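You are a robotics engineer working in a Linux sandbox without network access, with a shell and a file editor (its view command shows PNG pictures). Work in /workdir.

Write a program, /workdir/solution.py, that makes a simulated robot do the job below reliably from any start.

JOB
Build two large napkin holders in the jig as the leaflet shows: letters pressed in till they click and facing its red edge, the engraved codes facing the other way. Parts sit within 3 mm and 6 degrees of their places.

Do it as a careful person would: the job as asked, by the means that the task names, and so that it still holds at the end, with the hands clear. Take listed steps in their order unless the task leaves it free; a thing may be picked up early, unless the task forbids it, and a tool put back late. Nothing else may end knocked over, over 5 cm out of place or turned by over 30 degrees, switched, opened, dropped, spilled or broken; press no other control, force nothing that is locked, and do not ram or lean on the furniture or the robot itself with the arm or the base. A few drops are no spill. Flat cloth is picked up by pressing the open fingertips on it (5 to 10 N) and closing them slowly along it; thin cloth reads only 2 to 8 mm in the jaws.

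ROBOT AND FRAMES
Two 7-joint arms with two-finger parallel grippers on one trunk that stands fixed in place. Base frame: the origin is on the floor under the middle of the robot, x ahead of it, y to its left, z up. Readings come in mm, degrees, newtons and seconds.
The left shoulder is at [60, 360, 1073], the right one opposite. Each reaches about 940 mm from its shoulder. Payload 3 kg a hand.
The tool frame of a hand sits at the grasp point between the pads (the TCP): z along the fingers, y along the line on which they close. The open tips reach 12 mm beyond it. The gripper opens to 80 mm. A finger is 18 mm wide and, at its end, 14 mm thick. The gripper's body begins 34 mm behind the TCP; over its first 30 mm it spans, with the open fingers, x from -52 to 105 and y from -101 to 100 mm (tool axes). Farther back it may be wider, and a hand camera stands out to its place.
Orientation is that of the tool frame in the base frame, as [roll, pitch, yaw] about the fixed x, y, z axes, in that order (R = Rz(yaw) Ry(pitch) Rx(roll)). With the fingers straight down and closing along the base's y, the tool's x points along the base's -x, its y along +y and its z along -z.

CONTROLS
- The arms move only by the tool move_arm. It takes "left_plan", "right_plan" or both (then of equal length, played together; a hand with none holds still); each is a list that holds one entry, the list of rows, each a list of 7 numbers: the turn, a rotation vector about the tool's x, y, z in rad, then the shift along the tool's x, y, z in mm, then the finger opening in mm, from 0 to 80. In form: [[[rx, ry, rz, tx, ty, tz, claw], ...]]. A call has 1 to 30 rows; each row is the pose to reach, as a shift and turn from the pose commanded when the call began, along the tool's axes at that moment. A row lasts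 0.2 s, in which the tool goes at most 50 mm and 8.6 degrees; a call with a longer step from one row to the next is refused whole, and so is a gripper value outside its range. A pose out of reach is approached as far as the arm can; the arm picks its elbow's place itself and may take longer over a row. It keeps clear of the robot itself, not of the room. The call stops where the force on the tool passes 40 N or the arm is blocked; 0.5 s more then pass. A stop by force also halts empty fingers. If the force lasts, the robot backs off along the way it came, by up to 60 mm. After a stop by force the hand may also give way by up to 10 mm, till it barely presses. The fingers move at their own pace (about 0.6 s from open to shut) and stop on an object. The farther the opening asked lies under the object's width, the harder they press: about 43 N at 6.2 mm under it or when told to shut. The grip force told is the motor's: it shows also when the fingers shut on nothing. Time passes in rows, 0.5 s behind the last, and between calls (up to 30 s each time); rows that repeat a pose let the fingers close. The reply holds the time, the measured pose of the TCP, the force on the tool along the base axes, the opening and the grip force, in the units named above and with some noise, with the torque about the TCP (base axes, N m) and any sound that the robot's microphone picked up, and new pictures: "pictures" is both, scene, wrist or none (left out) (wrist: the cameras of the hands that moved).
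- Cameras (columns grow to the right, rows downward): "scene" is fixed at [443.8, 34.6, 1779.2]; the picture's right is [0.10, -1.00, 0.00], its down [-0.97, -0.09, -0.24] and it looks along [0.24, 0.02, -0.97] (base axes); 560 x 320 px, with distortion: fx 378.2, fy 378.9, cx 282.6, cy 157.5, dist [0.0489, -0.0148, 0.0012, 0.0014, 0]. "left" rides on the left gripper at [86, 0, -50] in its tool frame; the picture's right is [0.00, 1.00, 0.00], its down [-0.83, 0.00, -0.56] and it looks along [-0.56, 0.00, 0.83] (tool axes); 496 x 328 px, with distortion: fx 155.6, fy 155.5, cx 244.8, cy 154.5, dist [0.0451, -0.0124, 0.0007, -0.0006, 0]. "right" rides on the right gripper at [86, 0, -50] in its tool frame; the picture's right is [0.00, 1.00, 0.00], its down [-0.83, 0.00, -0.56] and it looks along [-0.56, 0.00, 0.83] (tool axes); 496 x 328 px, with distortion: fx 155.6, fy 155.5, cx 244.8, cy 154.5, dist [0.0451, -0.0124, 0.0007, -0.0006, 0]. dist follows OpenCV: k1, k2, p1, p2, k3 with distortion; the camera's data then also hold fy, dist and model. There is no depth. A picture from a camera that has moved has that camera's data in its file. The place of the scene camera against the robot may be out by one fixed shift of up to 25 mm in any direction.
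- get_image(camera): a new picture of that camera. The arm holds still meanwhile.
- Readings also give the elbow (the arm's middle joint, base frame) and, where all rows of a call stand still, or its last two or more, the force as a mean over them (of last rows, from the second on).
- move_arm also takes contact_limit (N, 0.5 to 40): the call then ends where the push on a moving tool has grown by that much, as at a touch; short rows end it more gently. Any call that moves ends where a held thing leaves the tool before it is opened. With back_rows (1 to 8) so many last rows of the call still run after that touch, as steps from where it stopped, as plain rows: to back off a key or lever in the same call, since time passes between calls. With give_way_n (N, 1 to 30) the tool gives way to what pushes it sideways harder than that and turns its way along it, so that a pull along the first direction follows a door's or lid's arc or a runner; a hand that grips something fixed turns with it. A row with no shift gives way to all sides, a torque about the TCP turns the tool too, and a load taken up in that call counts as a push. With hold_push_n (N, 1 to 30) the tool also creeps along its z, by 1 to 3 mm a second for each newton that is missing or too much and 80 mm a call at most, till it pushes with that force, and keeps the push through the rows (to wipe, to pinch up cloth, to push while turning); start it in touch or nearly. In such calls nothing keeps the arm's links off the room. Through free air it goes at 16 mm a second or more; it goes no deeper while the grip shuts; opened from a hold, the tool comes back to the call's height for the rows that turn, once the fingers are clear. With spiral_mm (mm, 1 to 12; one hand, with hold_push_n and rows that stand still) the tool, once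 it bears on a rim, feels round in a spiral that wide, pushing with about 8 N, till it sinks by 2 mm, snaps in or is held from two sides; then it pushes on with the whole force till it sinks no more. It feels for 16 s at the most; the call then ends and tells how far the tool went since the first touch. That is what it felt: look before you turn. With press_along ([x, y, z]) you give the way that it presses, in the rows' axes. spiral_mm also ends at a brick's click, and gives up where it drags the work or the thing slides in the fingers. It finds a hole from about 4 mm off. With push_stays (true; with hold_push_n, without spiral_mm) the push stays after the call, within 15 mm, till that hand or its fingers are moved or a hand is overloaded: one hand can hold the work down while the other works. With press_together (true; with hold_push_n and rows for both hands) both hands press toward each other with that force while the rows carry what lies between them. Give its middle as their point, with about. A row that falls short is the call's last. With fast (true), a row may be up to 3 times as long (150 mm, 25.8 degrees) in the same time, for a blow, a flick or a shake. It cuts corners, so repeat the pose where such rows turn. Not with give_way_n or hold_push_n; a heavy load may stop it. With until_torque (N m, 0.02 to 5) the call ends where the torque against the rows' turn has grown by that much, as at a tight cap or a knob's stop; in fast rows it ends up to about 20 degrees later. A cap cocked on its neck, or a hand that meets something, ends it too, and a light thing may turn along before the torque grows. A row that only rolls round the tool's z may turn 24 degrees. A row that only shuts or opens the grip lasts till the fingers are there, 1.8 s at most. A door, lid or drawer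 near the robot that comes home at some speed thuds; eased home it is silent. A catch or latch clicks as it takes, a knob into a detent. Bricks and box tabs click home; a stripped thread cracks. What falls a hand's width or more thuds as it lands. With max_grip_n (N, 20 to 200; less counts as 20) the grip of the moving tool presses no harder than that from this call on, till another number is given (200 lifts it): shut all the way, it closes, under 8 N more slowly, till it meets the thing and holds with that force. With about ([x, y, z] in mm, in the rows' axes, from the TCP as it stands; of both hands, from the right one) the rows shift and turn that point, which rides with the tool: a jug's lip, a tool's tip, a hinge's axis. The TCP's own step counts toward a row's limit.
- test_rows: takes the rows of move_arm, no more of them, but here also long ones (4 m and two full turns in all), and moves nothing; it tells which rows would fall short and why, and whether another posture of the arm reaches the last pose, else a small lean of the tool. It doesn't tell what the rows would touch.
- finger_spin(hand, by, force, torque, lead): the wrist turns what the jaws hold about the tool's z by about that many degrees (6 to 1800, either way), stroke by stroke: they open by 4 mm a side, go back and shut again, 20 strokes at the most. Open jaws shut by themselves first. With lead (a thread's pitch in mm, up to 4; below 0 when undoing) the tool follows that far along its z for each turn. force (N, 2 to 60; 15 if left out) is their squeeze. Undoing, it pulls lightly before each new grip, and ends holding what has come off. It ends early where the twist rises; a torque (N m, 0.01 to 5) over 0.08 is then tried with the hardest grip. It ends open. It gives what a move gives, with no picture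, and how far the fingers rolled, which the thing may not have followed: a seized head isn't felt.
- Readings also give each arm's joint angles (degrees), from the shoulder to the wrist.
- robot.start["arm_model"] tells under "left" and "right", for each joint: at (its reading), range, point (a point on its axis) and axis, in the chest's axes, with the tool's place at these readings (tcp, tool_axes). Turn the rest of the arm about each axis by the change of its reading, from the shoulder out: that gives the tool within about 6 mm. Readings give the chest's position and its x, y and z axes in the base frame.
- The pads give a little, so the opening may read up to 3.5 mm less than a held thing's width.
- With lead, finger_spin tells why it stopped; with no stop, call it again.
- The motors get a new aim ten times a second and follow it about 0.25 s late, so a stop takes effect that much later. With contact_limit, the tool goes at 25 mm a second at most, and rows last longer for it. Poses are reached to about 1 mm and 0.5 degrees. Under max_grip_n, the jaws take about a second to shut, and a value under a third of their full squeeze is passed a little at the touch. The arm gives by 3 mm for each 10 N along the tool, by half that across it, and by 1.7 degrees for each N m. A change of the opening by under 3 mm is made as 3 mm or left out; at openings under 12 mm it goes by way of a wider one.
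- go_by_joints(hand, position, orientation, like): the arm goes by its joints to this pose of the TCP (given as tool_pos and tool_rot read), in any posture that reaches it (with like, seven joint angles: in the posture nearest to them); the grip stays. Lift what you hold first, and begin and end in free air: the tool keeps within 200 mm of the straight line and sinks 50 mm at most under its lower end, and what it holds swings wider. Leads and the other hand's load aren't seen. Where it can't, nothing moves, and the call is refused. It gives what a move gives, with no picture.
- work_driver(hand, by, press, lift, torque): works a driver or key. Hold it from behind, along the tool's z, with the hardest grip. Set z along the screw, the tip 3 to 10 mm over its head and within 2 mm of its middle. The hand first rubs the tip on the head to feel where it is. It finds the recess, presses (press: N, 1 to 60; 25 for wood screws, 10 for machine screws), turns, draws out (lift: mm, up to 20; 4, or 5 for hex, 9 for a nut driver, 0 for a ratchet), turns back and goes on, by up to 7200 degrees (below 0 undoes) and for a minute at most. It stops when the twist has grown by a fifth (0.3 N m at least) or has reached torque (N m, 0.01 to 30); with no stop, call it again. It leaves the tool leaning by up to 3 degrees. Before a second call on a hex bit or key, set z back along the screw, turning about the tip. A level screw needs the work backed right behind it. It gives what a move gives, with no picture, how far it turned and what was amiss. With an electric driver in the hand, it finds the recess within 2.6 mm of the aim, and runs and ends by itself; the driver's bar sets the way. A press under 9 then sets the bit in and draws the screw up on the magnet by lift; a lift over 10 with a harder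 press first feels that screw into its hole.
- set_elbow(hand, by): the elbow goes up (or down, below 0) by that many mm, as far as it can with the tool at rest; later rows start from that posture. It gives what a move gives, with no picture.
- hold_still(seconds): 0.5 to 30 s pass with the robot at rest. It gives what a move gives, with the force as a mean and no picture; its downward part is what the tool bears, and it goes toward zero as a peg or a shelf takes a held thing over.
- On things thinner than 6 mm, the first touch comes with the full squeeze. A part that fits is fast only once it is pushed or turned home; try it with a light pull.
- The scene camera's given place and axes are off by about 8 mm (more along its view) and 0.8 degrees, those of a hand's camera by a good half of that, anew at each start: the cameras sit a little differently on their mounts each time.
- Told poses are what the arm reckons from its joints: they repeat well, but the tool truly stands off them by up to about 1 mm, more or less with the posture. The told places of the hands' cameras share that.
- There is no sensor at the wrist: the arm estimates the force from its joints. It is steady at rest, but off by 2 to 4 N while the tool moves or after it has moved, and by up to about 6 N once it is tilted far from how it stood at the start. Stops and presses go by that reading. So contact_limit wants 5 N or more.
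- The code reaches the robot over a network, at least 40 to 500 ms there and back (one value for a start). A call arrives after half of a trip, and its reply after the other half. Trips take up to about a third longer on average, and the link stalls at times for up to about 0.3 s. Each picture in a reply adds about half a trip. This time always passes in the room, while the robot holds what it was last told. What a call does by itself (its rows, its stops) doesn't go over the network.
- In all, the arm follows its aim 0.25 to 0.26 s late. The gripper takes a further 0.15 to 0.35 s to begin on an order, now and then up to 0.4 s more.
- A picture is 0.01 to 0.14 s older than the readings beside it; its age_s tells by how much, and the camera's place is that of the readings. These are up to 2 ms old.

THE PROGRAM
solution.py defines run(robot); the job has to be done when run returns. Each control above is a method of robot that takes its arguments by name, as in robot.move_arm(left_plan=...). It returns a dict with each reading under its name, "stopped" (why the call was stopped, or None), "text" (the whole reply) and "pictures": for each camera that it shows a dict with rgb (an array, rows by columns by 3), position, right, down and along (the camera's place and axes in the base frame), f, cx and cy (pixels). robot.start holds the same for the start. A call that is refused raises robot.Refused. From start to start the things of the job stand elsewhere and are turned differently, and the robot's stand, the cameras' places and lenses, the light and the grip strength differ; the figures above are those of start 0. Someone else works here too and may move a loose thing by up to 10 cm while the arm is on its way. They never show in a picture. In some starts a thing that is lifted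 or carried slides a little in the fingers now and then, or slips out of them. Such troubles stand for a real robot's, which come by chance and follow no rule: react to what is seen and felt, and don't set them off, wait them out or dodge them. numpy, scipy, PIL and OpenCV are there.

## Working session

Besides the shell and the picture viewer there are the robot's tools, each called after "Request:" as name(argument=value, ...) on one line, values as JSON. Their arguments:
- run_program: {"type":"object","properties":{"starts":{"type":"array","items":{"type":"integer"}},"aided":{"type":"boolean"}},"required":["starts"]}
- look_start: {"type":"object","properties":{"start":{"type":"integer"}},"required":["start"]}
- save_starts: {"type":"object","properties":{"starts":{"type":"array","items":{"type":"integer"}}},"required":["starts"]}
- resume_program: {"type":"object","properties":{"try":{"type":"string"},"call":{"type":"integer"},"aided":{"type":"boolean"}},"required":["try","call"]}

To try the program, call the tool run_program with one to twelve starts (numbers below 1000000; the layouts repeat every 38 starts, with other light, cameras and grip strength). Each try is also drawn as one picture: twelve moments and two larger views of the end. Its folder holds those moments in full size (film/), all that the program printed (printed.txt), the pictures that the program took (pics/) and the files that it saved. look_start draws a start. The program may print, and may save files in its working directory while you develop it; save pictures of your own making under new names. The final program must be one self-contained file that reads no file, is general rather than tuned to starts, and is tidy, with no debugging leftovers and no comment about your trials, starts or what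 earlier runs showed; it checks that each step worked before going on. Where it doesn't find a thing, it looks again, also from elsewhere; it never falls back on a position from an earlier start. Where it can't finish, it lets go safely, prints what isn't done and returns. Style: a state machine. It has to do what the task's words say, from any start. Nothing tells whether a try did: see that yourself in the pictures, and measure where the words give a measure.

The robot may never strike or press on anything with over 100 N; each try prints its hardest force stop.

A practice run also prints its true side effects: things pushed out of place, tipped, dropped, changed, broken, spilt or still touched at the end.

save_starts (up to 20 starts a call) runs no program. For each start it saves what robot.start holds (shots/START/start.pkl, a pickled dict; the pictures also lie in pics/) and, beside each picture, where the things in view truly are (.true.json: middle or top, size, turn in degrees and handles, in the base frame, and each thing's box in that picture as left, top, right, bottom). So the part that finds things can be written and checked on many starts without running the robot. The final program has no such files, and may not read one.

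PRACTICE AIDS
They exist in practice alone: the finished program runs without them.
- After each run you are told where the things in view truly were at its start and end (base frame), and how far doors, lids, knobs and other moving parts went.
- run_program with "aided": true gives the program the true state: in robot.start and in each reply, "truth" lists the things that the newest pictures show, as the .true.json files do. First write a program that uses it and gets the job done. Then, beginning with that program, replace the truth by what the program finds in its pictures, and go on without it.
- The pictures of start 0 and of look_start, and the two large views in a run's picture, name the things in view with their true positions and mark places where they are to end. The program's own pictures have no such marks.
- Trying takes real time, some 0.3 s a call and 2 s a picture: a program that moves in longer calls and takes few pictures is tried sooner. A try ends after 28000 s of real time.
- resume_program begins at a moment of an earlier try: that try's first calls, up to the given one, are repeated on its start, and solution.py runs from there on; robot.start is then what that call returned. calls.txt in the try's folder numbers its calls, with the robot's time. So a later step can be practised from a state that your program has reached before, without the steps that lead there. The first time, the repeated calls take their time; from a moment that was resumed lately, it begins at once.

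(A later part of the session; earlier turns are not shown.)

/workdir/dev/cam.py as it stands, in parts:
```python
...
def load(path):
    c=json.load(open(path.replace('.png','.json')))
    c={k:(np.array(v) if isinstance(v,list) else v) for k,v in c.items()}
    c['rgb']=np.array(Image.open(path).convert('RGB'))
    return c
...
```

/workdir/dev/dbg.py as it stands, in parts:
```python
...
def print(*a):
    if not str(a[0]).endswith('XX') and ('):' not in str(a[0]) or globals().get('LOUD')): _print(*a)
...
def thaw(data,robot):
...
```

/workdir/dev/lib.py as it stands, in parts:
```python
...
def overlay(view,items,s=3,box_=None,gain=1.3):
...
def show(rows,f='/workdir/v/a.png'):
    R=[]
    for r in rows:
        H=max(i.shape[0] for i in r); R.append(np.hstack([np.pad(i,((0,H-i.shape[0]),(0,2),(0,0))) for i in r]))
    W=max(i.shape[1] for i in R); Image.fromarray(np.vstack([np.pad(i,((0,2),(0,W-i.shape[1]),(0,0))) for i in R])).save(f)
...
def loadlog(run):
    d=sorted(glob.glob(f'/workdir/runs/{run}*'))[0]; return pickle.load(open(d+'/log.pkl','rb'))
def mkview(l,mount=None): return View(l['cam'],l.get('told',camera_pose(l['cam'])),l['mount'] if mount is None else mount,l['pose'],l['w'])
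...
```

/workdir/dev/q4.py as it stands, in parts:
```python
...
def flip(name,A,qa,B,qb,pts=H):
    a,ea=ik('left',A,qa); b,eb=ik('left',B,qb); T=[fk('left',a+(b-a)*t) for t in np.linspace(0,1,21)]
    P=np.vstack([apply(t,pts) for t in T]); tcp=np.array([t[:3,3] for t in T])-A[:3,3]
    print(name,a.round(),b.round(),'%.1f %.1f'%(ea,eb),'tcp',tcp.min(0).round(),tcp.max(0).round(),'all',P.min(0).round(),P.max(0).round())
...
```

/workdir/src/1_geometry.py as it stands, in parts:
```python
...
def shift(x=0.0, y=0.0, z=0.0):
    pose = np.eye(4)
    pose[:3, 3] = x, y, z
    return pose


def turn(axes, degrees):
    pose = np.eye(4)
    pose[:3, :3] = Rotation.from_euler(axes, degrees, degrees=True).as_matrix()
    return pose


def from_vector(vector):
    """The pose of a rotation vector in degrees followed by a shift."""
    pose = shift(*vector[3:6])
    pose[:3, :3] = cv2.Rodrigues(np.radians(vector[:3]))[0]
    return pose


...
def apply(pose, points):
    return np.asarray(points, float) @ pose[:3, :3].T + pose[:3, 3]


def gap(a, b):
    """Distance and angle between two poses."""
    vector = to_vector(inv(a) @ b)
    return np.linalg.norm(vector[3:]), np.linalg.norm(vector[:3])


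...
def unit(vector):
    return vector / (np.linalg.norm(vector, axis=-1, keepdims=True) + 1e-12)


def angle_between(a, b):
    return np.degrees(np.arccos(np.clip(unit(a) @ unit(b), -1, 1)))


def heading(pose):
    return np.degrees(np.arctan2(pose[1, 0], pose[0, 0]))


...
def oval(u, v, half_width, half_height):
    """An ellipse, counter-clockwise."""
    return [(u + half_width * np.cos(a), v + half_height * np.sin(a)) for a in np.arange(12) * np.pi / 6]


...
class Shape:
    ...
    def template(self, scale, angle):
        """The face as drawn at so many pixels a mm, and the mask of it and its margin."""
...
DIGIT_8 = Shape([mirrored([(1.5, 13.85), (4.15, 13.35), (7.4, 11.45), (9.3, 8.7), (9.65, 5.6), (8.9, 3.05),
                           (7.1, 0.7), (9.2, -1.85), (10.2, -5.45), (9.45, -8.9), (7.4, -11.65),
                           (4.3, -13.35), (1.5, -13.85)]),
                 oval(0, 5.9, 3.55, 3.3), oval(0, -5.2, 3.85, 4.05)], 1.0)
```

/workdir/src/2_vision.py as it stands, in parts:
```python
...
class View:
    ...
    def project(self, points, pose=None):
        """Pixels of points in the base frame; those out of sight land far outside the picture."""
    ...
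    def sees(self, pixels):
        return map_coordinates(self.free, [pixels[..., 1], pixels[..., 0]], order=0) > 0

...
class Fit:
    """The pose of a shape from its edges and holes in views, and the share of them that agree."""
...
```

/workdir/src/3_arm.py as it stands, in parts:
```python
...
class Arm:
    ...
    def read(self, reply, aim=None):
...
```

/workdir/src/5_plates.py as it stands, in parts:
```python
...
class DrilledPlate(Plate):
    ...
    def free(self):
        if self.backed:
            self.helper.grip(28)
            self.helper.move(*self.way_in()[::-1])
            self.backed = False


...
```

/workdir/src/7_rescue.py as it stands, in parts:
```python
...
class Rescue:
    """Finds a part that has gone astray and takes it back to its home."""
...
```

View /workdir/v/a.png

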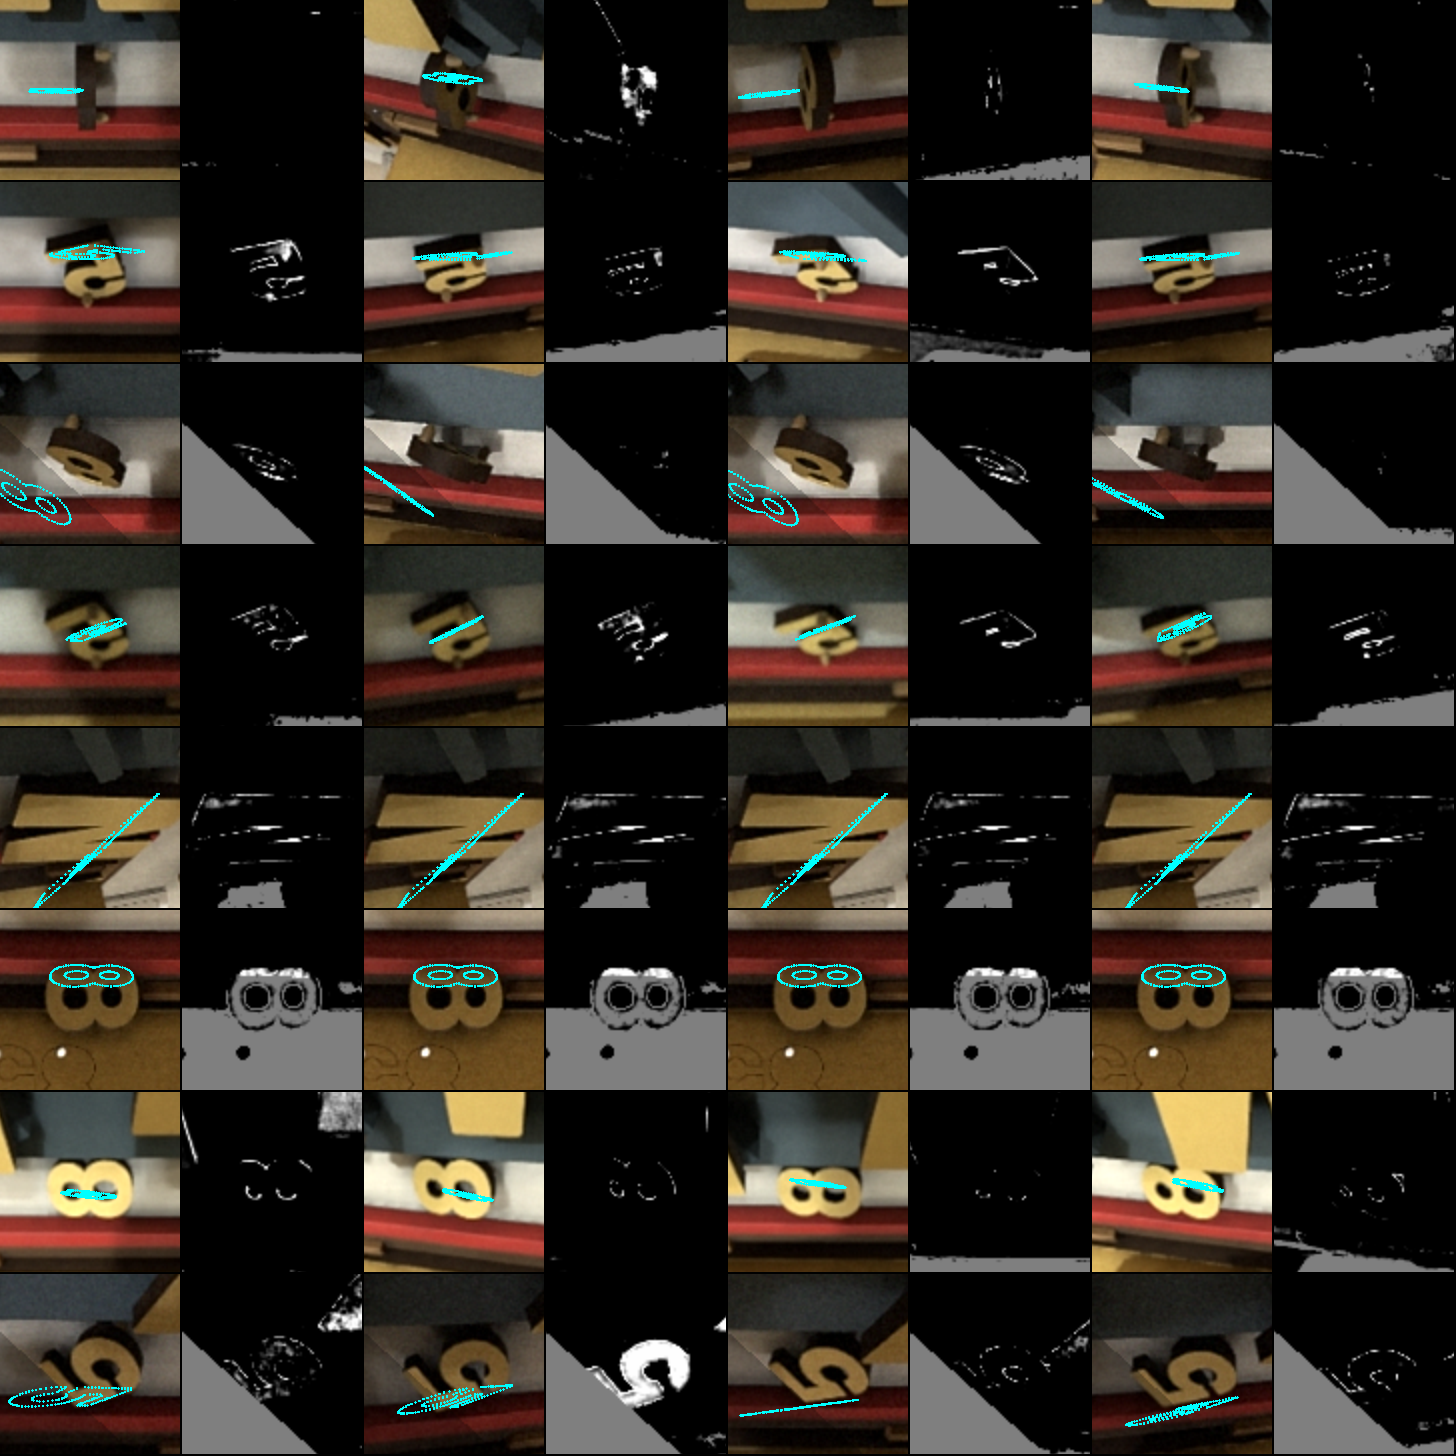

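```bash
cd /workdir; cat > dev/b9.py <<'E'
exec(open('/workdir/dev/lib.py').read())
SETS=pickle.load(open('/workdir/dev/sets.pkl','rb'))
def chroma(rgb):
    r,g,b=np.moveaxis(rgb+0.01,-1,0); return np.stack([np.log(r/g),np.log(g/b),g],-1)
def sample(v,p): 
    px=v.project(p); px=px[v.sees(px)].round().astype(int); return v.rgb[px[:,1],px[:,0]]
REF={}
for run in sorted({s['run'] for s in SETS}):
    log=loadlog(run); job=thaw(next(s for s in SETS if s['run']==run)['job'],None); REF[run]={}
    for kit in job.kits:
        ls=[l for l in log if l['side']==kit.arm.side][1:12]; out=[]; wh=[]
        for l in ls:
            v=mkview(l,kit.arm.mount); N=kit.characters[4].rails
            c=sample(v,apply(N,[(u,w,0) for u in (-12,12) for w in range(-18,19,3)]))
            if len(c)>5: out.append(np.median(c,0))
            c=sample(v,apply(kit.jig,[(kit.out*u,-70,-8) for u in range(30,200,5)]))
            if len(c)>5: wh.append(np.median(c,0))
        out=np.array(out); REF[run][kit.arm.side]=np.median(out,0); wh=np.array(wh)
        print(run,kit.arm.side,'wood',chroma(np.median(out,0)),'sd',chroma(out).std(0),'white',chroma(np.median(wh,0)))
pickle.dump(REF,open('/workdir/dev/ref.pkl','wb'))
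E
python3 dev/b9.py
```

```text
070_start1 left wood [0.16 0.51 0.54] sd [0.03 0.04 0.08] white [0.04 0.09 0.54]
070_start1 right wood [0.14 0.52 0.5 ] sd [0.02 0.02 0.06] white [0.02 0.08 0.54]
070_start10 left wood [0.13 0.46 0.49] sd [0.02 0.03 0.04] white [0.02 0.07 0.5 ]
070_start10 right wood [0.16 0.5  0.54] sd [0.02 0.02 0.04] white [0.03 0.08 0.59]
070_start11 left wood [0.16 0.54 0.54] sd [0.05 0.08 0.12] white [0.03 0.11 0.56]
070_start11 right wood [0.22 0.61 0.36] sd [0.04 0.1  0.13] white [0.04 0.09 0.65]
070_start12 left wood [0.17 0.53 0.71] sd [0.01 0.02 0.07] white [0.05 0.1  0.72]
070_start12 right wood [0.18 0.56 0.49] sd [0.03 0.05 0.08] white [0.05 0.12 0.55]
070_start13 left wood [0.19 0.59 0.58] sd [0.03 0.06 0.08] white [0.08 0.17 0.6 ]
070_start13 right wood [0.17 0.62 0.5 ] sd [0.03 0.06 0.09] white [0.04 0.15 0.58]
070_start26 left wood [0.2  0.48 0.53] sd [0.03 0.06 0.07] white [0.07 0.08 0.56]
070_start26 right wood [0.14 0.5  0.54] sd [0.02 0.04 0.07] white [0.   0.05 0.6 ]
070_start3 left wood [0.11 0.52 0.61] sd [0.02 0.03 0.06] white [-0.01  0.09  0.62]
070_start3 right wood [0.23 0.62 0.49] sd [0.03 0.06 0.09] white [0.09 0.2  0.54]
070_start4 left wood [0.19 0.52 0.65] sd [0.01 0.03 0.05] white [0.06 0.11 0.67]
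070_start4 right wood [0.18 0.61 0.54] sd [0.03 0.05 0.08] white [0.04 0.15 0.66]
070_start5 left wood [0.2  0.57 0.58] sd [0.01 0.02 0.06] white [0.07 0.14 0.57]
070_start5 right wood [0.25 0.59 0.48] sd [0.01 0.02 0.05] white [0.1  0.15 0.55]
070_start8 left wood [0.19 0.47 0.54] sd [0.02 0.03 0.06] white [0.07 0.07 0.55]
070_start8 right wood [0.24 0.58 0.45] sd [0.03 0.05 0.08] white [0.09 0.14 0.54]
074_start1 left wood [0.16 0.51 0.55] sd [0.03 0.04 0.08] white [0.04 0.09 0.54]
074_start1 right wood [0.17 0.52 0.49] sd [0.02 0.02 0.05] white [0.01 0.08 0.54]
074_start10 left wood [0.13 0.46 0.5 ] sd [0.02 0.03 0.05] white [0.02 0.08 0.5 ]
074_start10 right wood [0.15 0.51 0.54] sd [0.02 0.02 0.04] white [0.03 0.08 0.58]
074_start11 left wood [0.17 0.52 0.54] sd [0.01 0.02 0.04] white [0.04 0.11 0.56]
074_start11 right wood [0.2  0.56 0.46] sd [0.04 0.09 0.11] white [0.04 0.09 0.65]
074_start12 left wood [0.16 0.51 0.72] sd [0.02 0.02 0.06] white [0.06 0.11 0.69]
074_start12 right wood [0.17 0.57 0.5 ] sd [0.03 0.05 0.08] white [0.05 0.12 0.55]
074_start19 left wood [0.21 0.65 0.61] sd [0.02 0.03 0.05] white [0.09 0.22 0.61]
074_start19 right wood [0.25 0.68 0.43] sd [0.02 0.03 0.04] white [0.11 0.23 0.44]
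074_start26 left wood [0.2  0.47 0.53] sd [0.03 0.06 0.07] white [0.07 0.09 0.56]
074_start26 right wood [0.13 0.5  0.52] sd [0.03 0.06 0.08] white [0.   0.06 0.6 ]
074_start3 left wood [0.12 0.51 0.61] sd [0.01 0.03 0.06] white [-0.01  0.09  0.62]
074_start3 right wood [0.22 0.64 0.5 ] sd [0.03 0.06 0.1 ] white [0.09 0.2  0.53]
074_start4 left wood [0.19 0.53 0.65] sd [0.01 0.03 0.05] white [0.06 0.11 0.68]
074_start4 right wood [0.19 0.61 0.53] sd [0.03 0.06 0.08] white [0.04 0.15 0.65]
074_start5 left wood [0.2  0.56 0.58] sd [0.01 0.02 0.05] white [0.07 0.15 0.58]
074_start5 right wood [0.24 0.6  0.48] sd [0.01 0.02 0.05] white [0.1  0.15 0.55]
074_start8 left wood [0.18 0.47 0.54] sd [0.02 0.02 0.05] white [0.07 0.08 0.54]
074_start8 right wood [0.24 0.56 0.47] sd [0.02 0.04 0.1 ] white [0.09 0.13 0.54]
074_start9 left wood [0.17 0.54 0.57] sd [0.02 0.05 0.08] white [0.05 0.14 0.58]
074_start9 right wood [0.28 0.63 0.53] sd [0.04 0.07 0.13] white [0.12 0.14 0.69]
```

```bash
cd /workdir; cat > dev/c2.py <<'E'
exec(open('/workdir/dev/lib.py').read())
SETS=pickle.load(open('/workdir/dev/sets.pkl','rb')); REF=pickle.load(open('/workdir/dev/ref.pkl','rb'))
def ev(view,ref):
    rgb=cv2.GaussianBlur(view.rgb,(0,0),0.6)
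    red,green,blue=np.moveaxis((rgb+0.005)/ref,2,0)
    warm,pale=np.log(red/green),np.log(green/blue)
    return warm,pale,green
rows=[]
for k in map(int,sys.argv[1:]):
    s=SETS[k]; t=s['truth']; row=[]
    for l in s['closes'][:2]:
        v=mkview(l); warm,pale,green=ev(v,REF[s['run']][l['side']])
        c=v.project(np.array(t['centre'],float)).astype(int); h=45; sl=lambda im:cv2.resize(np.pad(im,((h,h),(h,h),(0,0)))[c[1]:c[1]+2*h,c[0]:c[0]+2*h],None,fx=2,fy=2)
        g=lambda x:np.dstack([np.clip(x*255,0,255).astype(np.uint8)]*3)
        row+=[sl((v.rgb*330).clip(0,255).astype(np.uint8)),sl(g(0.5+warm/0.6)),sl(g(0.5+pale/1.0)),sl(g(0.5+(pale-1.5*warm)/1.0))]
    rows.append(row)
show(rows)
E
python3 dev/c2.py 2 4 8 20 29 37 39 41
```

```text
(no output)
```

View /workdir/v/a.png

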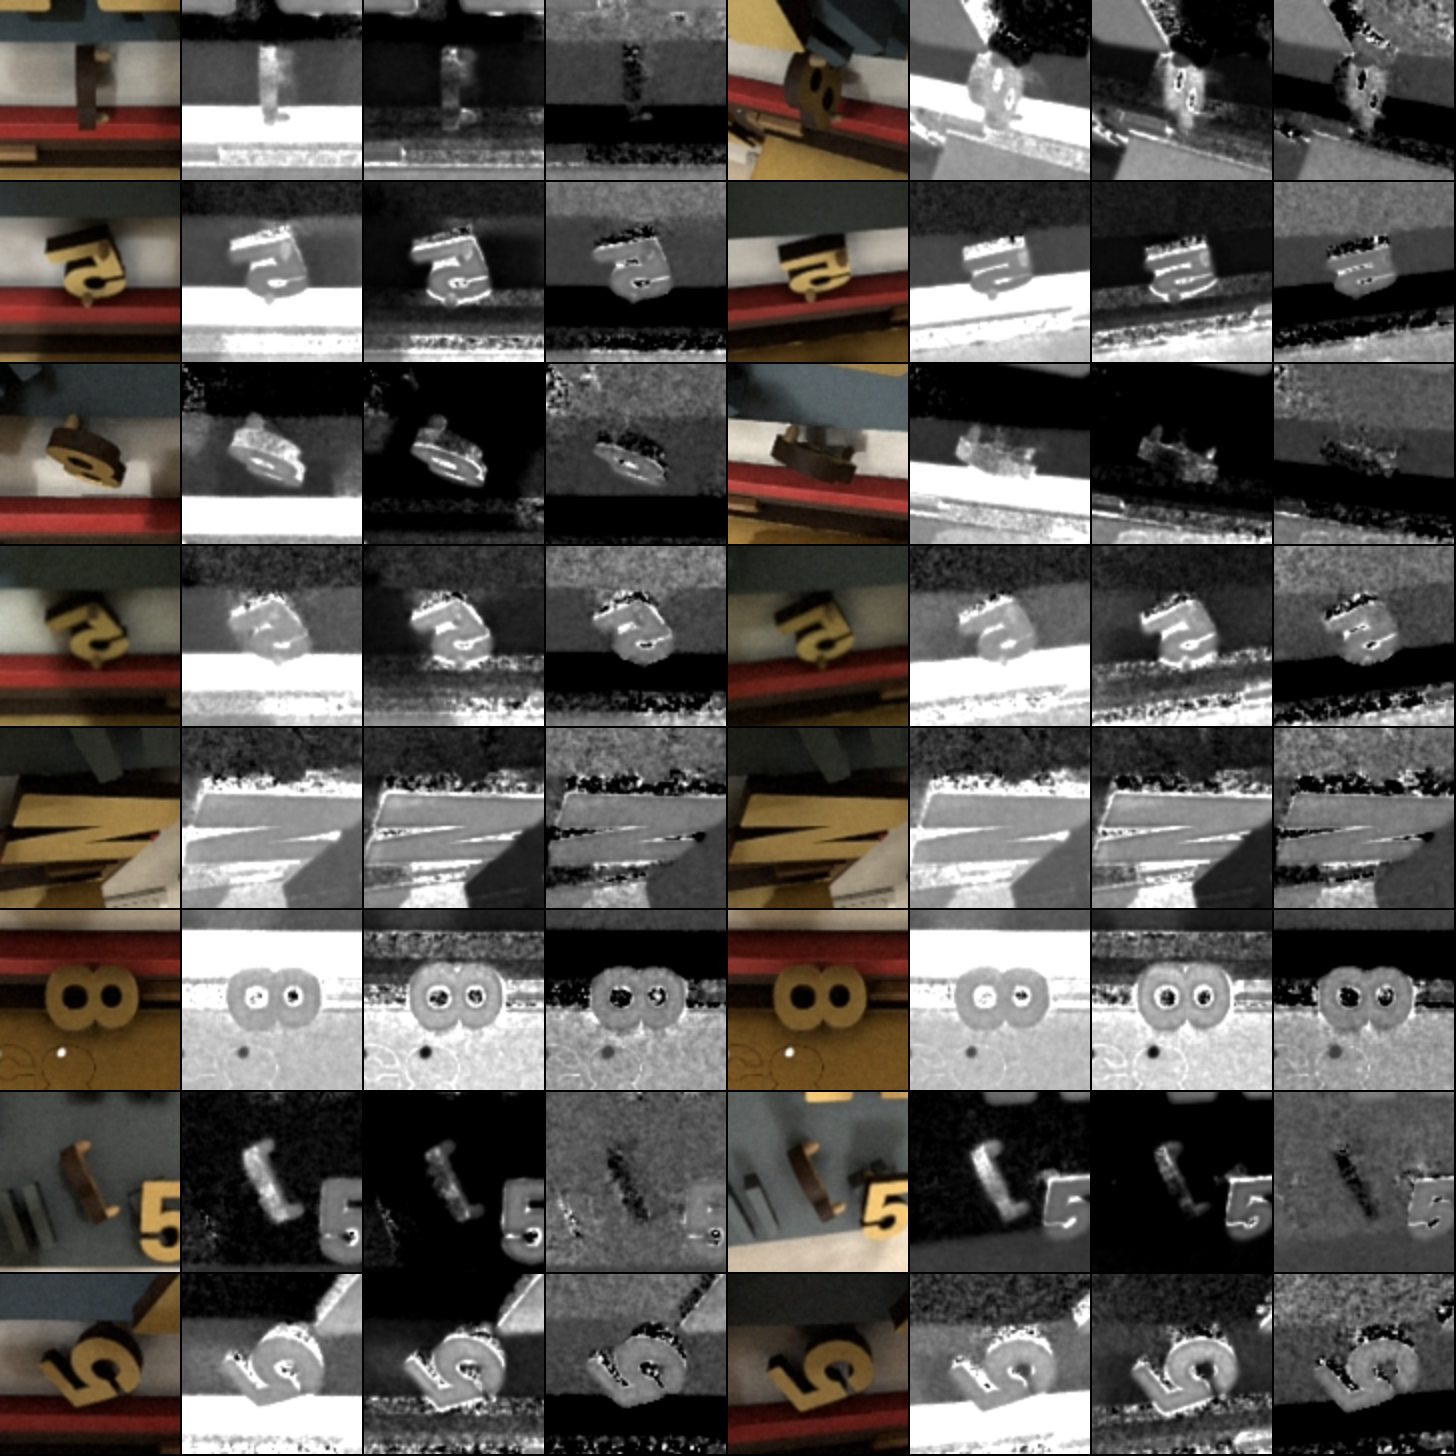

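```bash
cd /workdir; cat > dev/c3.py <<'E'
exec(open('/workdir/dev/lib.py').read())
SETS=pickle.load(open('/workdir/dev/sets.pkl','rb')); REF=pickle.load(open('/workdir/dev/ref.pkl','rb'))
def ev(view,ref):
    red,green,blue=np.moveaxis((cv2.GaussianBlur(view.rgb,(0,0),0.7)+0.005)/ref,2,0)
    warm,pale=np.log(red/green),np.log(green/blue)
    face=np.clip(np.min([(pale+0.3)/0.15,(pale-1.5*warm+0.24)/0.12,(green-0.15)/0.1,(warm+0.13)/0.05,(0.35-warm)/0.1],0),0,1)
    wall=np.clip(np.min([(warm-0.02)/0.1,(0.6-warm)/0.15,(0.5-green)/0.15,(green-0.03)/0.03],0),0,1)*(1-face)
    return face,wall
rows=[]
for k in map(int,sys.argv[1:]):
    s=SETS[k]; t=s['truth']; row=[]
    l=s['overs'][0]; v=mkview(l); face,wall=ev(v,REF[s['run']][l['side']])
    a=(v.rgb*330).clip(0,255).astype(np.uint8); b=(np.dstack([face+wall,face,0*face])*255*v.free[...,None]).clip(0,255).astype(np.uint8)
    c=v.project(np.array(t['centre'],float)).astype(int); cv2.circle(b,(int(c[0]),int(c[1])),16,(0,255,255),1)
    rows+=[a[:290],b[:290]]
show([rows[k:k+4] for k in range(0,len(rows),4)])
E
python3 dev/c3.py 2 32 39 37 8 29
```

```text
(no output)
```

View /workdir/v/a.png

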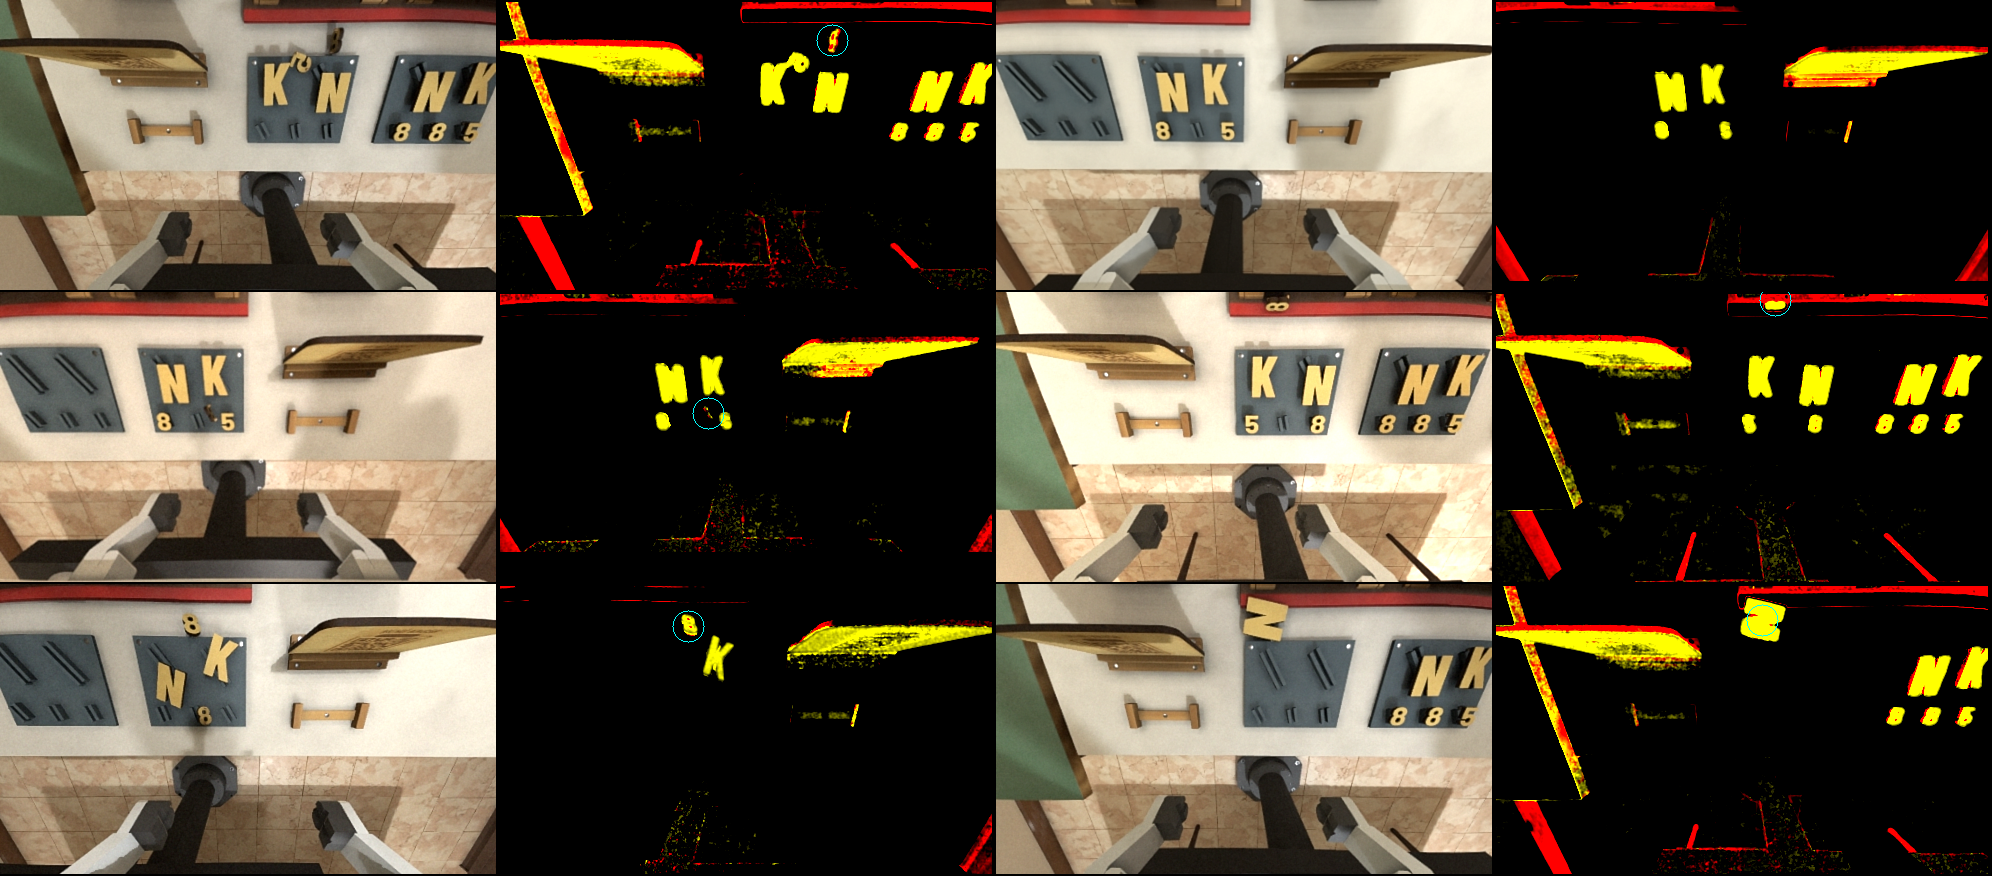

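```bash
cd /workdir; cat > dev/c4.py <<'E'
exec(open('/workdir/dev/lib.py').read())
SETS=pickle.load(open('/workdir/dev/sets.pkl','rb'))
def sample(v,p): 
    px=v.project(p); px=px[v.sees(px)].round().astype(int); return v.rgb[px[:,1],px[:,0]]
REF={}
for run in sorted({s['run'] for s in SETS}):
    log=loadlog(run); job=thaw(next(s for s in SETS if s['run']==run)['job'],None); REF[run]={}
    for kit in job.kits:
        ls=[l for l in log if l['side']==kit.arm.side][1:12]
        c=np.vstack([sample(mkview(l,kit.arm.mount),apply(kit.jig,[(kit.out*210,w,-8) for w in range(-250,-60,5)])) for l in ls])
        REF[run][kit.arm.side]=np.median(c,0)
    print(run,[np.r_[np.log(c[0]/c[1]),np.log(c[1]/c[2]),c[1]] for c in REF[run].values()])
pickle.dump(REF,open('/workdir/dev/ref.pkl','wb'))
rows=[]
for k in map(int,sys.argv[1:]):
    s=SETS[k]; t=s['truth']; row=[]
    for l in s['closes'][:4]:
        v=mkview(l); red,green,blue=np.moveaxis((v.rgb+0.005)/REF[s['run']][l['side']],2,0)
        warm,pale=np.log(red/green),np.log(green/blue)
        c=v.project(np.array(t['centre'],float)).astype(int); h=30; sl=lambda im:cv2.resize(np.pad(im,((h,h),(h,h),(0,0)))[c[1]:c[1]+2*h,c[0]:c[0]+2*h],None,fx=3,fy=3,interpolation=cv2.INTER_CUBIC)
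        g=lambda x:np.dstack([np.clip(x*255,0,255).astype(np.uint8)]*3)
        row+=[sl((v.rgb*330).clip(0,255).astype(np.uint8)),sl(g(0.5+(pale-1.5*warm)/0.6))]
    rows.append(row)
show(rows)
E
python3 dev/c4.py 12 40 7 19 24 5 39
```

```text
070_start1 [array([0.04, 0.11, 0.52], dtype=float32), array([0.01, 0.08, 0.53], dtype=float32)]
070_start10 [array([0.01, 0.06, 0.54], dtype=float32), array([0.03, 0.07, 0.62], dtype=float32)]
070_start11 [array([0.05, 0.13, 0.52], dtype=float32), array([0.04, 0.07, 0.74], dtype=float32)]
070_start12 [array([0.05, 0.13, 0.67], dtype=float32), array([0.04, 0.11, 0.57], dtype=float32)]
070_start13 [array([0.08, 0.16, 0.6 ], dtype=float32), array([0.02, 0.13, 0.74], dtype=float32)]
070_start26 [array([0.06, 0.08, 0.58], dtype=float32), array([-0.01,  0.03,  0.69], dtype=float32)]
070_start3 [array([0. , 0.1, 0.6], dtype=float32), array([0.08, 0.2 , 0.54], dtype=float32)]
070_start4 [array([0.07, 0.12, 0.63], dtype=float32), array([0.02, 0.11, 0.77], dtype=float32)]
070_start5 [array([0.08, 0.14, 0.55], dtype=float32), array([0.07, 0.12, 0.63], dtype=float32)]
070_start8 [array([0.07, 0.07, 0.53], dtype=float32), array([0.08, 0.13, 0.57], dtype=float32)]
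074_start1 [array([0.06, 0.11, 0.52], dtype=float32), array([0.01, 0.09, 0.53], dtype=float32)]
074_start10 [array([0.01, 0.06, 0.54], dtype=float32), array([0.03, 0.07, 0.62], dtype=float32)]
074_start11 [array([0.05, 0.13, 0.52], dtype=float32), array([0.04, 0.08, 0.73], dtype=float32)]
074_start12 [array([0.06, 0.12, 0.67], dtype=float32), array([0.04, 0.11, 0.57], dtype=float32)]
074_start19 [array([0.09, 0.22, 0.61], dtype=float32), array([0.07, 0.17, 0.56], dtype=float32)]
074_start26 [array([0.06, 0.08, 0.59], dtype=float32), array([-0.02,  0.03,  0.74], dtype=float32)]
074_start3 [array([-0.01,  0.11,  0.61], dtype=float32), array([0.08, 0.2 , 0.53], dtype=float32)]
074_start4 [array([0.07, 0.11, 0.63], dtype=float32), array([0.03, 0.12, 0.71], dtype=float32)]
074_start5 [array([0.08, 0.15, 0.55], dtype=float32), array([0.08, 0.11, 0.63], dtype=float32)]
074_start8 [array([0.06, 0.08, 0.54], dtype=float32), array([0.08, 0.14, 0.58], dtype=float32)]
074_start9 [array([0.08, 0.15, 0.5 ], dtype=float32), array([0.11, 0.14, 0.83], dtype=float32)]
```

View /workdir/v/a.png

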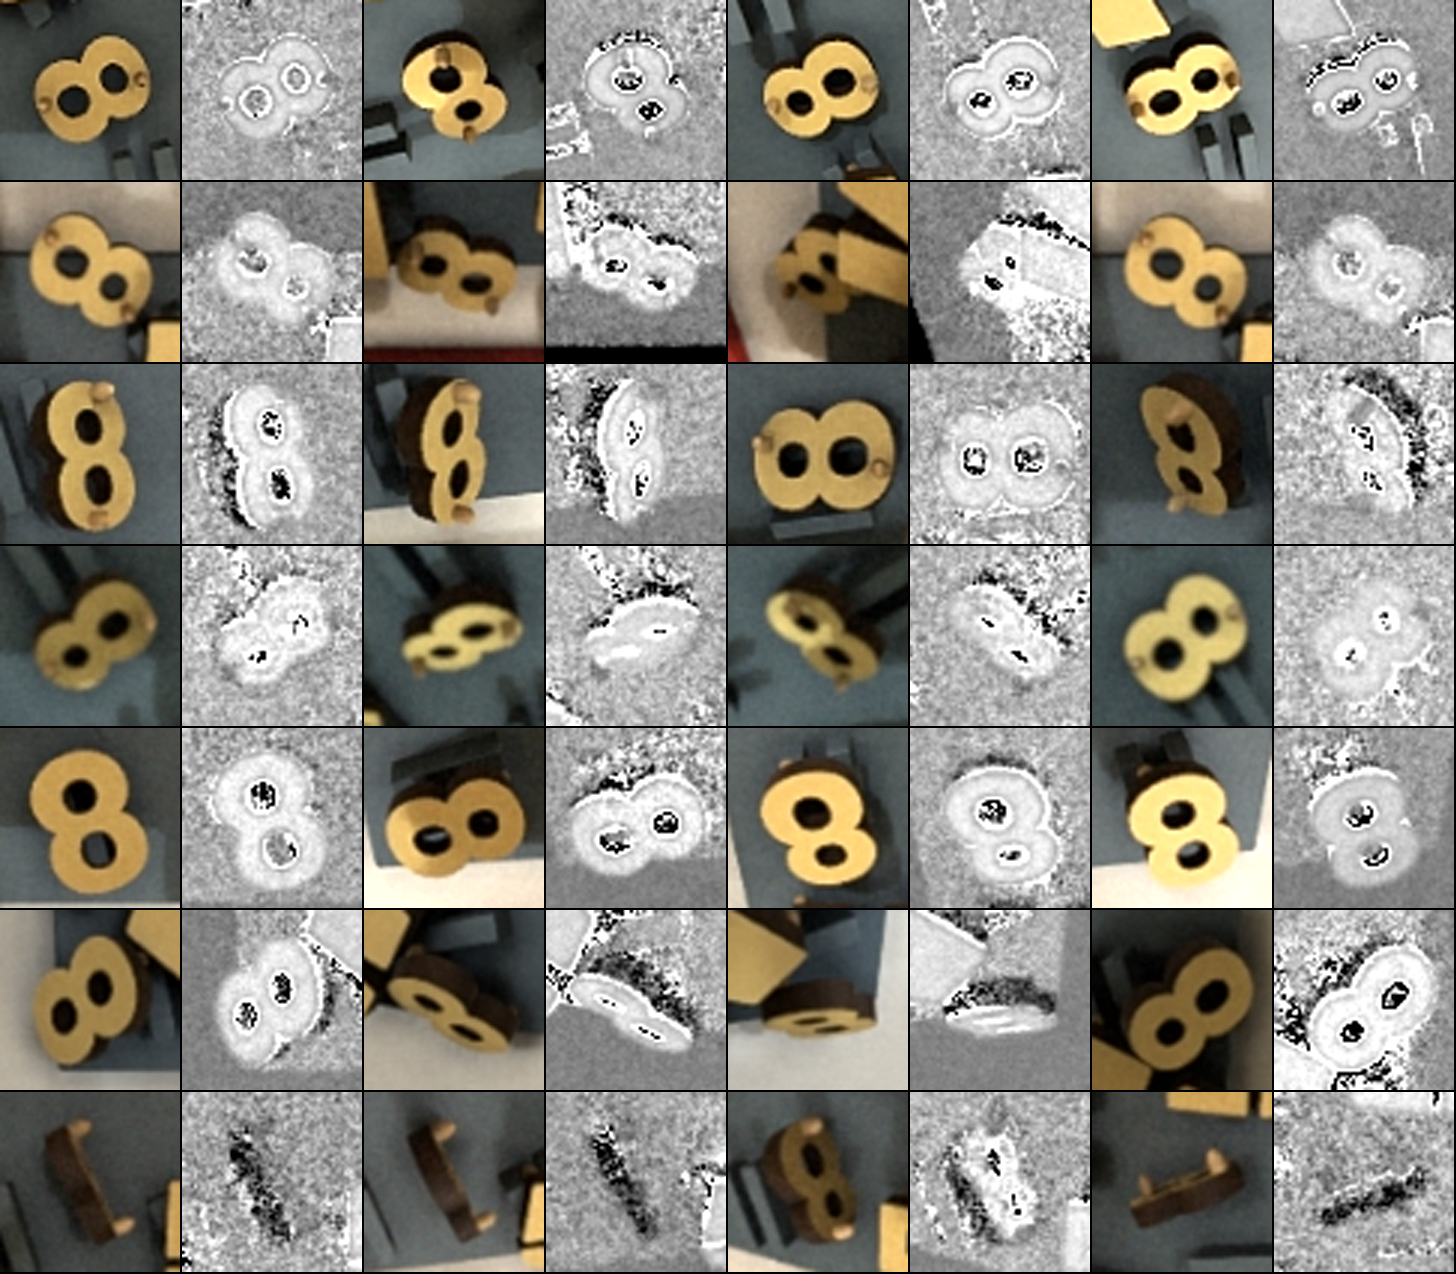

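```bash
cd /workdir; cat > dev/idn.py <<'E'
UP = np.array([0, 0, 1.0])


def yellowness(view, white, parts):
    """Evidence of a loose part in each pixel: 1 for its colour, -1 for others and 0 where there is no telling.
    `parts` are those whose places are known."""
    red, green, blue = np.moveaxis(cv2.GaussianBlur(view.rgb, (0, 0), 0.6) / white + 0.01, 2, 0)
    warm, pale = np.log(red / green), np.log(green / blue)
    yellow = np.clip(np.min([(pale - 0.1) / 0.2, (pale - 1.55 * warm) / 0.12, (green - 0.12) / 0.12, (warm + 0.05) / 0.06], 0), 0, 1)
    known = np.zeros_like(view.free)
    for part in parts:
        for w in (0, -part.shape.thickness):
            outline = view.project(apply(part.pose, [(u, v, w) for u, v in part.shape.outlines[0]]))
            if outline.min() > -900:
                cv2.fillPoly(known, [np.round(outline).astype(np.int32)], 1)
    return np.where(cv2.dilate(known, np.ones((7, 7))), np.minimum(2 * yellow - 1, 0), 2 * yellow - 1).astype(np.float32) * view.free


def covering(shape, views, maps, point, reach, floor, rng):
    """Poses near the point and above the floor at which the shape covers the most evidence in the views, best first."""
    scale = 5 / np.sqrt(shape.half.prod())
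    face = shape.template(scale, 0)[0]
    inside = (np.argwhere(face > 0.6) - np.array(face.shape) // 2)[:, ::-1] * (1, -1) / scale
    rim = (shape.points + np.cross(UP, shape.tangents) * 0.6 / scale)[::len(shape.points) // 20, :2]
    points, weights = np.vstack([inside, rim]), np.r_[np.full(len(inside), 1 / len(inside)), np.full(len(rim), -0.3 / len(rim))]

    def score(turns, middles):
        axes = turns.as_matrix()
        spread = np.einsum('nij,kj->nki', axes[..., :2], points) + middles[:, None]
        total = 0.1 * np.minimum(spread[:, :len(inside), 2].min(1) - floor, 0)
        for view, image in zip(views, maps):
            facing = (axes[..., 2] * unit(view.pose[:3, 3] - middles)).sum(1)
            pixels = view.project(spread + (axes[..., 2] * np.sign(facing)[:, None] * shape.thickness / 2)[:, None])
            evidence = cv2.remap(image, pixels.astype(np.float32), None, cv2.INTER_LINEAR)
            evidence[:, len(inside):].clip(0, out=evidence[:, len(inside):])
            total = total + np.abs(facing) * (evidence @ weights)
        return total

    turns, middles = Rotation.random(20000, random_state=rng), point + rng.uniform(-1, 1, (20000, 3)) * (reach, reach, 0.6 * reach)
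    scores = score(turns, middles)
    for count, size in zip(np.geomspace(1500, 80, 70).astype(int), np.geomspace(1, 0.08, 70)):
        best = np.argsort(-scores)[:count]
        turns, middles, scores = turns[best], middles[best], scores[best]
        new = Rotation.from_rotvec(rng.normal(0, 0.25 * size, (count, 3))) * turns, middles + rng.normal(0, 0.7 * size / scale, (count, 3))
        better = (gains := score(*new)) > scores
        turns = Rotation.from_quat(np.where(better[:, None], new[0].as_quat(), turns.as_quat()))
        middles, scores = np.where(better[:, None], new[1], middles), np.maximum(gains, scores)
    poses = []
    for k in np.argsort(-scores):
        pose = from_vector(np.r_[turns[k].as_rotvec(degrees=True), middles[k]]) @ shift(0, 0, shape.thickness / 2)
        if all(gap(pose, other)[1] > 20 or gap(pose, other)[0] > shape.half.min() for other, _ in poses):
            poses.append((pose, scores[k]))
    return poses[:4]


def blemish(view, points):
    """How uneven the light is at points of a plain side."""
    pixels = view.project(points)
    light = map_coordinates(view.light, [pixels[..., 1], pixels[..., 0]], order=1, mode='nearest')
    return np.abs(light / np.median(light) - 1)


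def pin_signs(part, pose, views):
    ring = np.array(oval(0, 0, 1.0, 1.0) + [(0, 0)])
    spots = np.array([[(u + a, v + b, w - 0.0) for a, b in ring] for u, v, w in part.glyph.pins])
    out = []
    for view in views:
        if view.facing(part.shape, pose) < -0.3:
            b = blemish(view, apply(pose, np.array([spots - (0, 0, 0.5), spots * (-1, 1, 1)])))
            out.append(b[0].mean() - b[1].mean())
    return np.array(out)
E
cat > dev/b8.py <<'E'
exec(open('/workdir/dev/lib.py').read()); exec(open('/workdir/dev/idn.py').read())
import time
from multiprocessing import Pool
cv2.setNumThreads(1)
SETS=pickle.load(open('/workdir/dev/sets.pkl','rb')); REF=pickle.load(open('/workdir/dev/ref.pkl','rb'))
ks=[int(a) for a in sys.argv[1:]] or range(len(SETS))
def one(k):
    s=SETS[k]; t=s['truth']; rng=np.random.default_rng(0)
    if not s['closes']: return '',None,None
    job=thaw(s['job'],None); part=job.parts[s['part']]; r=Rescue(part,job.kits,job.parts); shape=part.shape
    views=[mkview(l) for l in s['closes']]; maps=[yellowness(v,REF[s['run']][l['side']],r.others) for v,l in zip(views,s['closes'])]; t0=time.time()
    poses=covering(shape,views,maps,np.array(t['centre'])+rng.uniform(-8,8,3)*(1,1,.5),15 if shape.half[0]<30 else 40,740,rng); t1=time.time()
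    fits=[]
    for pose,sc in poses:
        vs=[v for v in views if abs(v.facing(shape,pose))>0.3] or views
        f=Fit(shape,vs,pose,(8,8,8,3,3,3),4); f.sc=sc; f.n=len(vs); fits.append(f)
    b=max(fits,key=lambda f:f.share); vs=[v for v in views if abs(v.facing(shape,b.pose))>0.3] or views
    var=[Fit(shape,vs,b.pose@x,(8,8,8,3,3,3),4) for x in (np.eye(4),shape.flip,turn('z',180),shape.flip@turn('z',180))]
    f=max(var,key=lambda f:f.share+f.holes*.01)
    def D(p): return '%s y%.0f t%.0f'%((apply(p,(0,0,-shape.thickness/2))-t['centre']).round(0),heading(p),angle_between(p[:3,2],np.array([0,0,1.])))
    txt=' '.join(map(str,(k,t['name'][-5:],'y%.0f t%.0f'%(t['yaw'],t['tilt']),'| %.2f n%d'%(b.sc,len(vs)),D(f.pose),np.array([v.share for v in var]))))
    if shape is DIGIT_8: txt+=' pins %s %s'%(pin_signs(part,f.pose,views),pin_signs(part,f.pose@shape.flip,views))
    row=[]
    for v,m in zip(views,maps):
        c=v.project(np.array(t['centre'],float)).astype(int); h=45 if shape.half[0]<30 else 90; sl=lambda im,s:np.pad(im,((h*s,h*s),(h*s,h*s),(0,0)))[c[1]*s:(c[1]+2*h)*s,c[0]*s:(c[0]+2*h)*s]; z=90//h
        row+=[sl(overlay(v,[(shape,f.pose)],z),z),sl(np.dstack([cv2.resize(((m+1)*127).astype(np.uint8),None,fx=z,fy=z)]*3),z)]
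    return txt,row,f.pose
R=Pool(4).map(one,ks)
for r in R: print(r[0])
if len(ks)<9: show([r[1] for r in R if r[1]])
else: pickle.dump([r[2] for r in R],open('/workdir/dev/poses.pkl','wb'))
E
nproc; time OMP_NUM_THREADS=1 python3 dev/b8.py
```

```text
2
0 eight y-90 t90 | 0.26 n4 [17. -3. 15.] y25 t152 [0.09 0.09 0.08 0.08] pins [-0.15  0.02  0.03 -0.01] []
1  five y160 t180 | 2.74 n4 [ 0. -0. -3.] y160 t179 [0.84 0.57 0.36 0.33]
2 eight y-176 t90 | 0.20 n1 [ 0. -2. -1.] y11 t90 [0.65 0.65 0.5  0.5 ] pins [] [0.67]
3 ter n y-92 t0 | 3.32 n4 [ 0. -0.  3.] y-92 t0 [0.98 0.59 0.98 0.59]
4  five y-71 t180 | 1.71 n4 [ 0. -0. -2.] y-70 t180 [0.88 0.65 0.51 0.44]
5 eight y-156 t41 | 2.38 n4 [ 23. -13.   5.] y129 t175 [0.12 0.12 0.13 0.13] pins [-0.   -0.03 -0.02  0.03] []
6 ter n y-62 t27 | 2.99 n4 [-1. -0.  3.] y118 t27 [0.94 0.57 0.94 0.57]
7 eight y97 t136 | 2.59 n4 [-1.  2. -2.] y-84 t44 [0.94 0.94 0.61 0.61] pins [] [0.11 0.13 0.13 0.09]
8 eight y-83 t33 | 0.28 n4 [ 2. -1.  1.] y-82 t33 [0.45 0.45 0.42 0.42] pins [] []
9 ter k y-121 t12 | 2.26 n4 [-0.  0.  2.] y-121 t12 [0.98 0.23 0.23 0.57]
10 ter n y-123 t10 | 2.39 n4 [0. 0. 2.] y-123 t10 [0.97 0.54 0.97 0.54]

12 eight y29 t180 | 3.19 n4 [ 0. -0. -3.] y29 t180 [0.98 0.98 0.68 0.68] pins [0.23 0.01 0.   0.04] []
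13  five y-50 t0 | 0.43 n4 [-0.  0.  2.] y-50 t1 [0.98 0.67 0.41 0.35]
14 eight y-58 t75 | 3.27 n4 [-14. -17. -11.] y32 t180 [0.97 0.97 0.68 0.68] pins [0.14 0.   0.07 0.02] []
15 ter k y-51 t18 | 2.68 n4 [-0.  0.  2.] y-51 t18 [0.9  0.26 0.26 0.6 ]
16 plate y-90 t87 | 0.87 n2 [ 0. -0. 10.] y-90 t94 [0.55 0.55 0.46 0.46]
17 ter n y-123 t10 | 3.39 n4 [0. 0. 2.] y56 t10 [0.88 0.54 0.88 0.54]
18  five y-147 t27 | 2.53 n4 [ 0. -0.  2.] y-147 t28 [0.85 0.61 0.4  0.32]
19 eight y-139 t147 | 2.17 n4 [ 1.  0. -2.] y40 t34 [0.89 0.89 0.62 0.62] pins [] [ 0.06 -0.05 -0.11  0.04]
20  five y-60 t180 | 1.94 n4 [-0.  0. -2.] y-58 t180 [0.79 0.56 0.49 0.39]
21 ter k y-87 t14 | 2.87 n3 [ 0. -0.  2.] y-87 t15 [0.88 0.26 0.26 0.61]
22 ter n y-68 t22 | 3.05 n4 [ 1. -1.  2.] y112 t22 [0.88 0.55 0.88 0.55]
23  five y97 t180 | 3.24 n4 [-0.  1. -2.] y96 t179 [0.98 0.66 0.41 0.36]
24 eight y-72 t0 | 3.26 n4 [-0.  1.  2.] y109 t180 [0.96 0.96 0.63 0.63] pins [-0.01  0.    0.   -0.  ] []
25  foot y-93 t16 | 3.22 n4 [ 0. -1.  0.] y87 t16 [0.9 0.9 0.9 0.9]
26 plate y-89 t0 | 3.54 n4 [ 0.  0. -0.] y-89 t0 [0.98 0.97 0.58 0.58]

28 ter n y-122 t11 | 2.37 n4 [-0.  1.  3.] y-122 t11 [0.99 0.54 0.99 0.54]
29 ter n y-10 t4 | 1.78 n4 [ 0. -0.  2.] y-10 t4 [0.87 0.55 0.87 0.55]
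30  foot y-90 t0 | 3.18 n4 [0. 0. 1.] y90 t180 [0.98 0.98 0.98 0.98]
31 plate y90 t90 | 0.06 n2 [60.  4. 17.] y-48 t85 [0.39 0.39 0.17 0.17]

33  foot y-100 t14 | 2.65 n4 [0. 1. 2.] y80 t15 [0.59 0.59 0.59 0.59]
34 plate y91 t90 | 0.20 n2 [ 3. -0.  1.] y-89 t93 [0.53 0.53 0.26 0.26]
35 plate y-86 t0 | 3.55 n4 [-0.  1. -0.] y-86 t0 [0.9  0.89 0.54 0.54]
36 ter n y-46 t0 | 3.29 n4 [-0.  0.  3.] y134 t0 [0.92 0.58 0.92 0.58]
37 eight y89 t90 | 0.49 n4 [-3.  0. -0.] y-27 t86 [0.71 0.71 0.99 0.99] pins [0.05 0.06 0.04 0.05] []
38 eight y-173 t24 | 3.02 n4 [-1. -0.  1.] y8 t155 [0.93 0.93 0.65 0.65] pins [-0.01  0.03 -0.03 -0.  ] []
39 eight y25 t90 | 0.48 n1 [-1.  3. -2.] y27 t90 [0.87 0.87 0.69 0.69] pins [0.2] []
40 eight y-30 t180 | 2.86 n4 [ 0.  0. -3.] y150 t1 [0.82 0.82 0.58 0.58] pins [] [ 0.08 -0.3   0.32  0.14]
41  five y-143 t17 | 1.66 n4 [1. 1. 1.] y-143 t17 [0.74 0.49 0.37 0.31]
42 ter k y-170 t20 | 2.23 n4 [-1. -1.  2.] y-170 t20 [0.96 0.19 0.19 0.52]
43 plate y90 t90 | 0.28 n2 [ 4. -1.  0.] y90 t87 [0.49 0.49 0.4  0.4 ]
real	1m14.308s
user	2m7.784s
sys	0m11.219s
```

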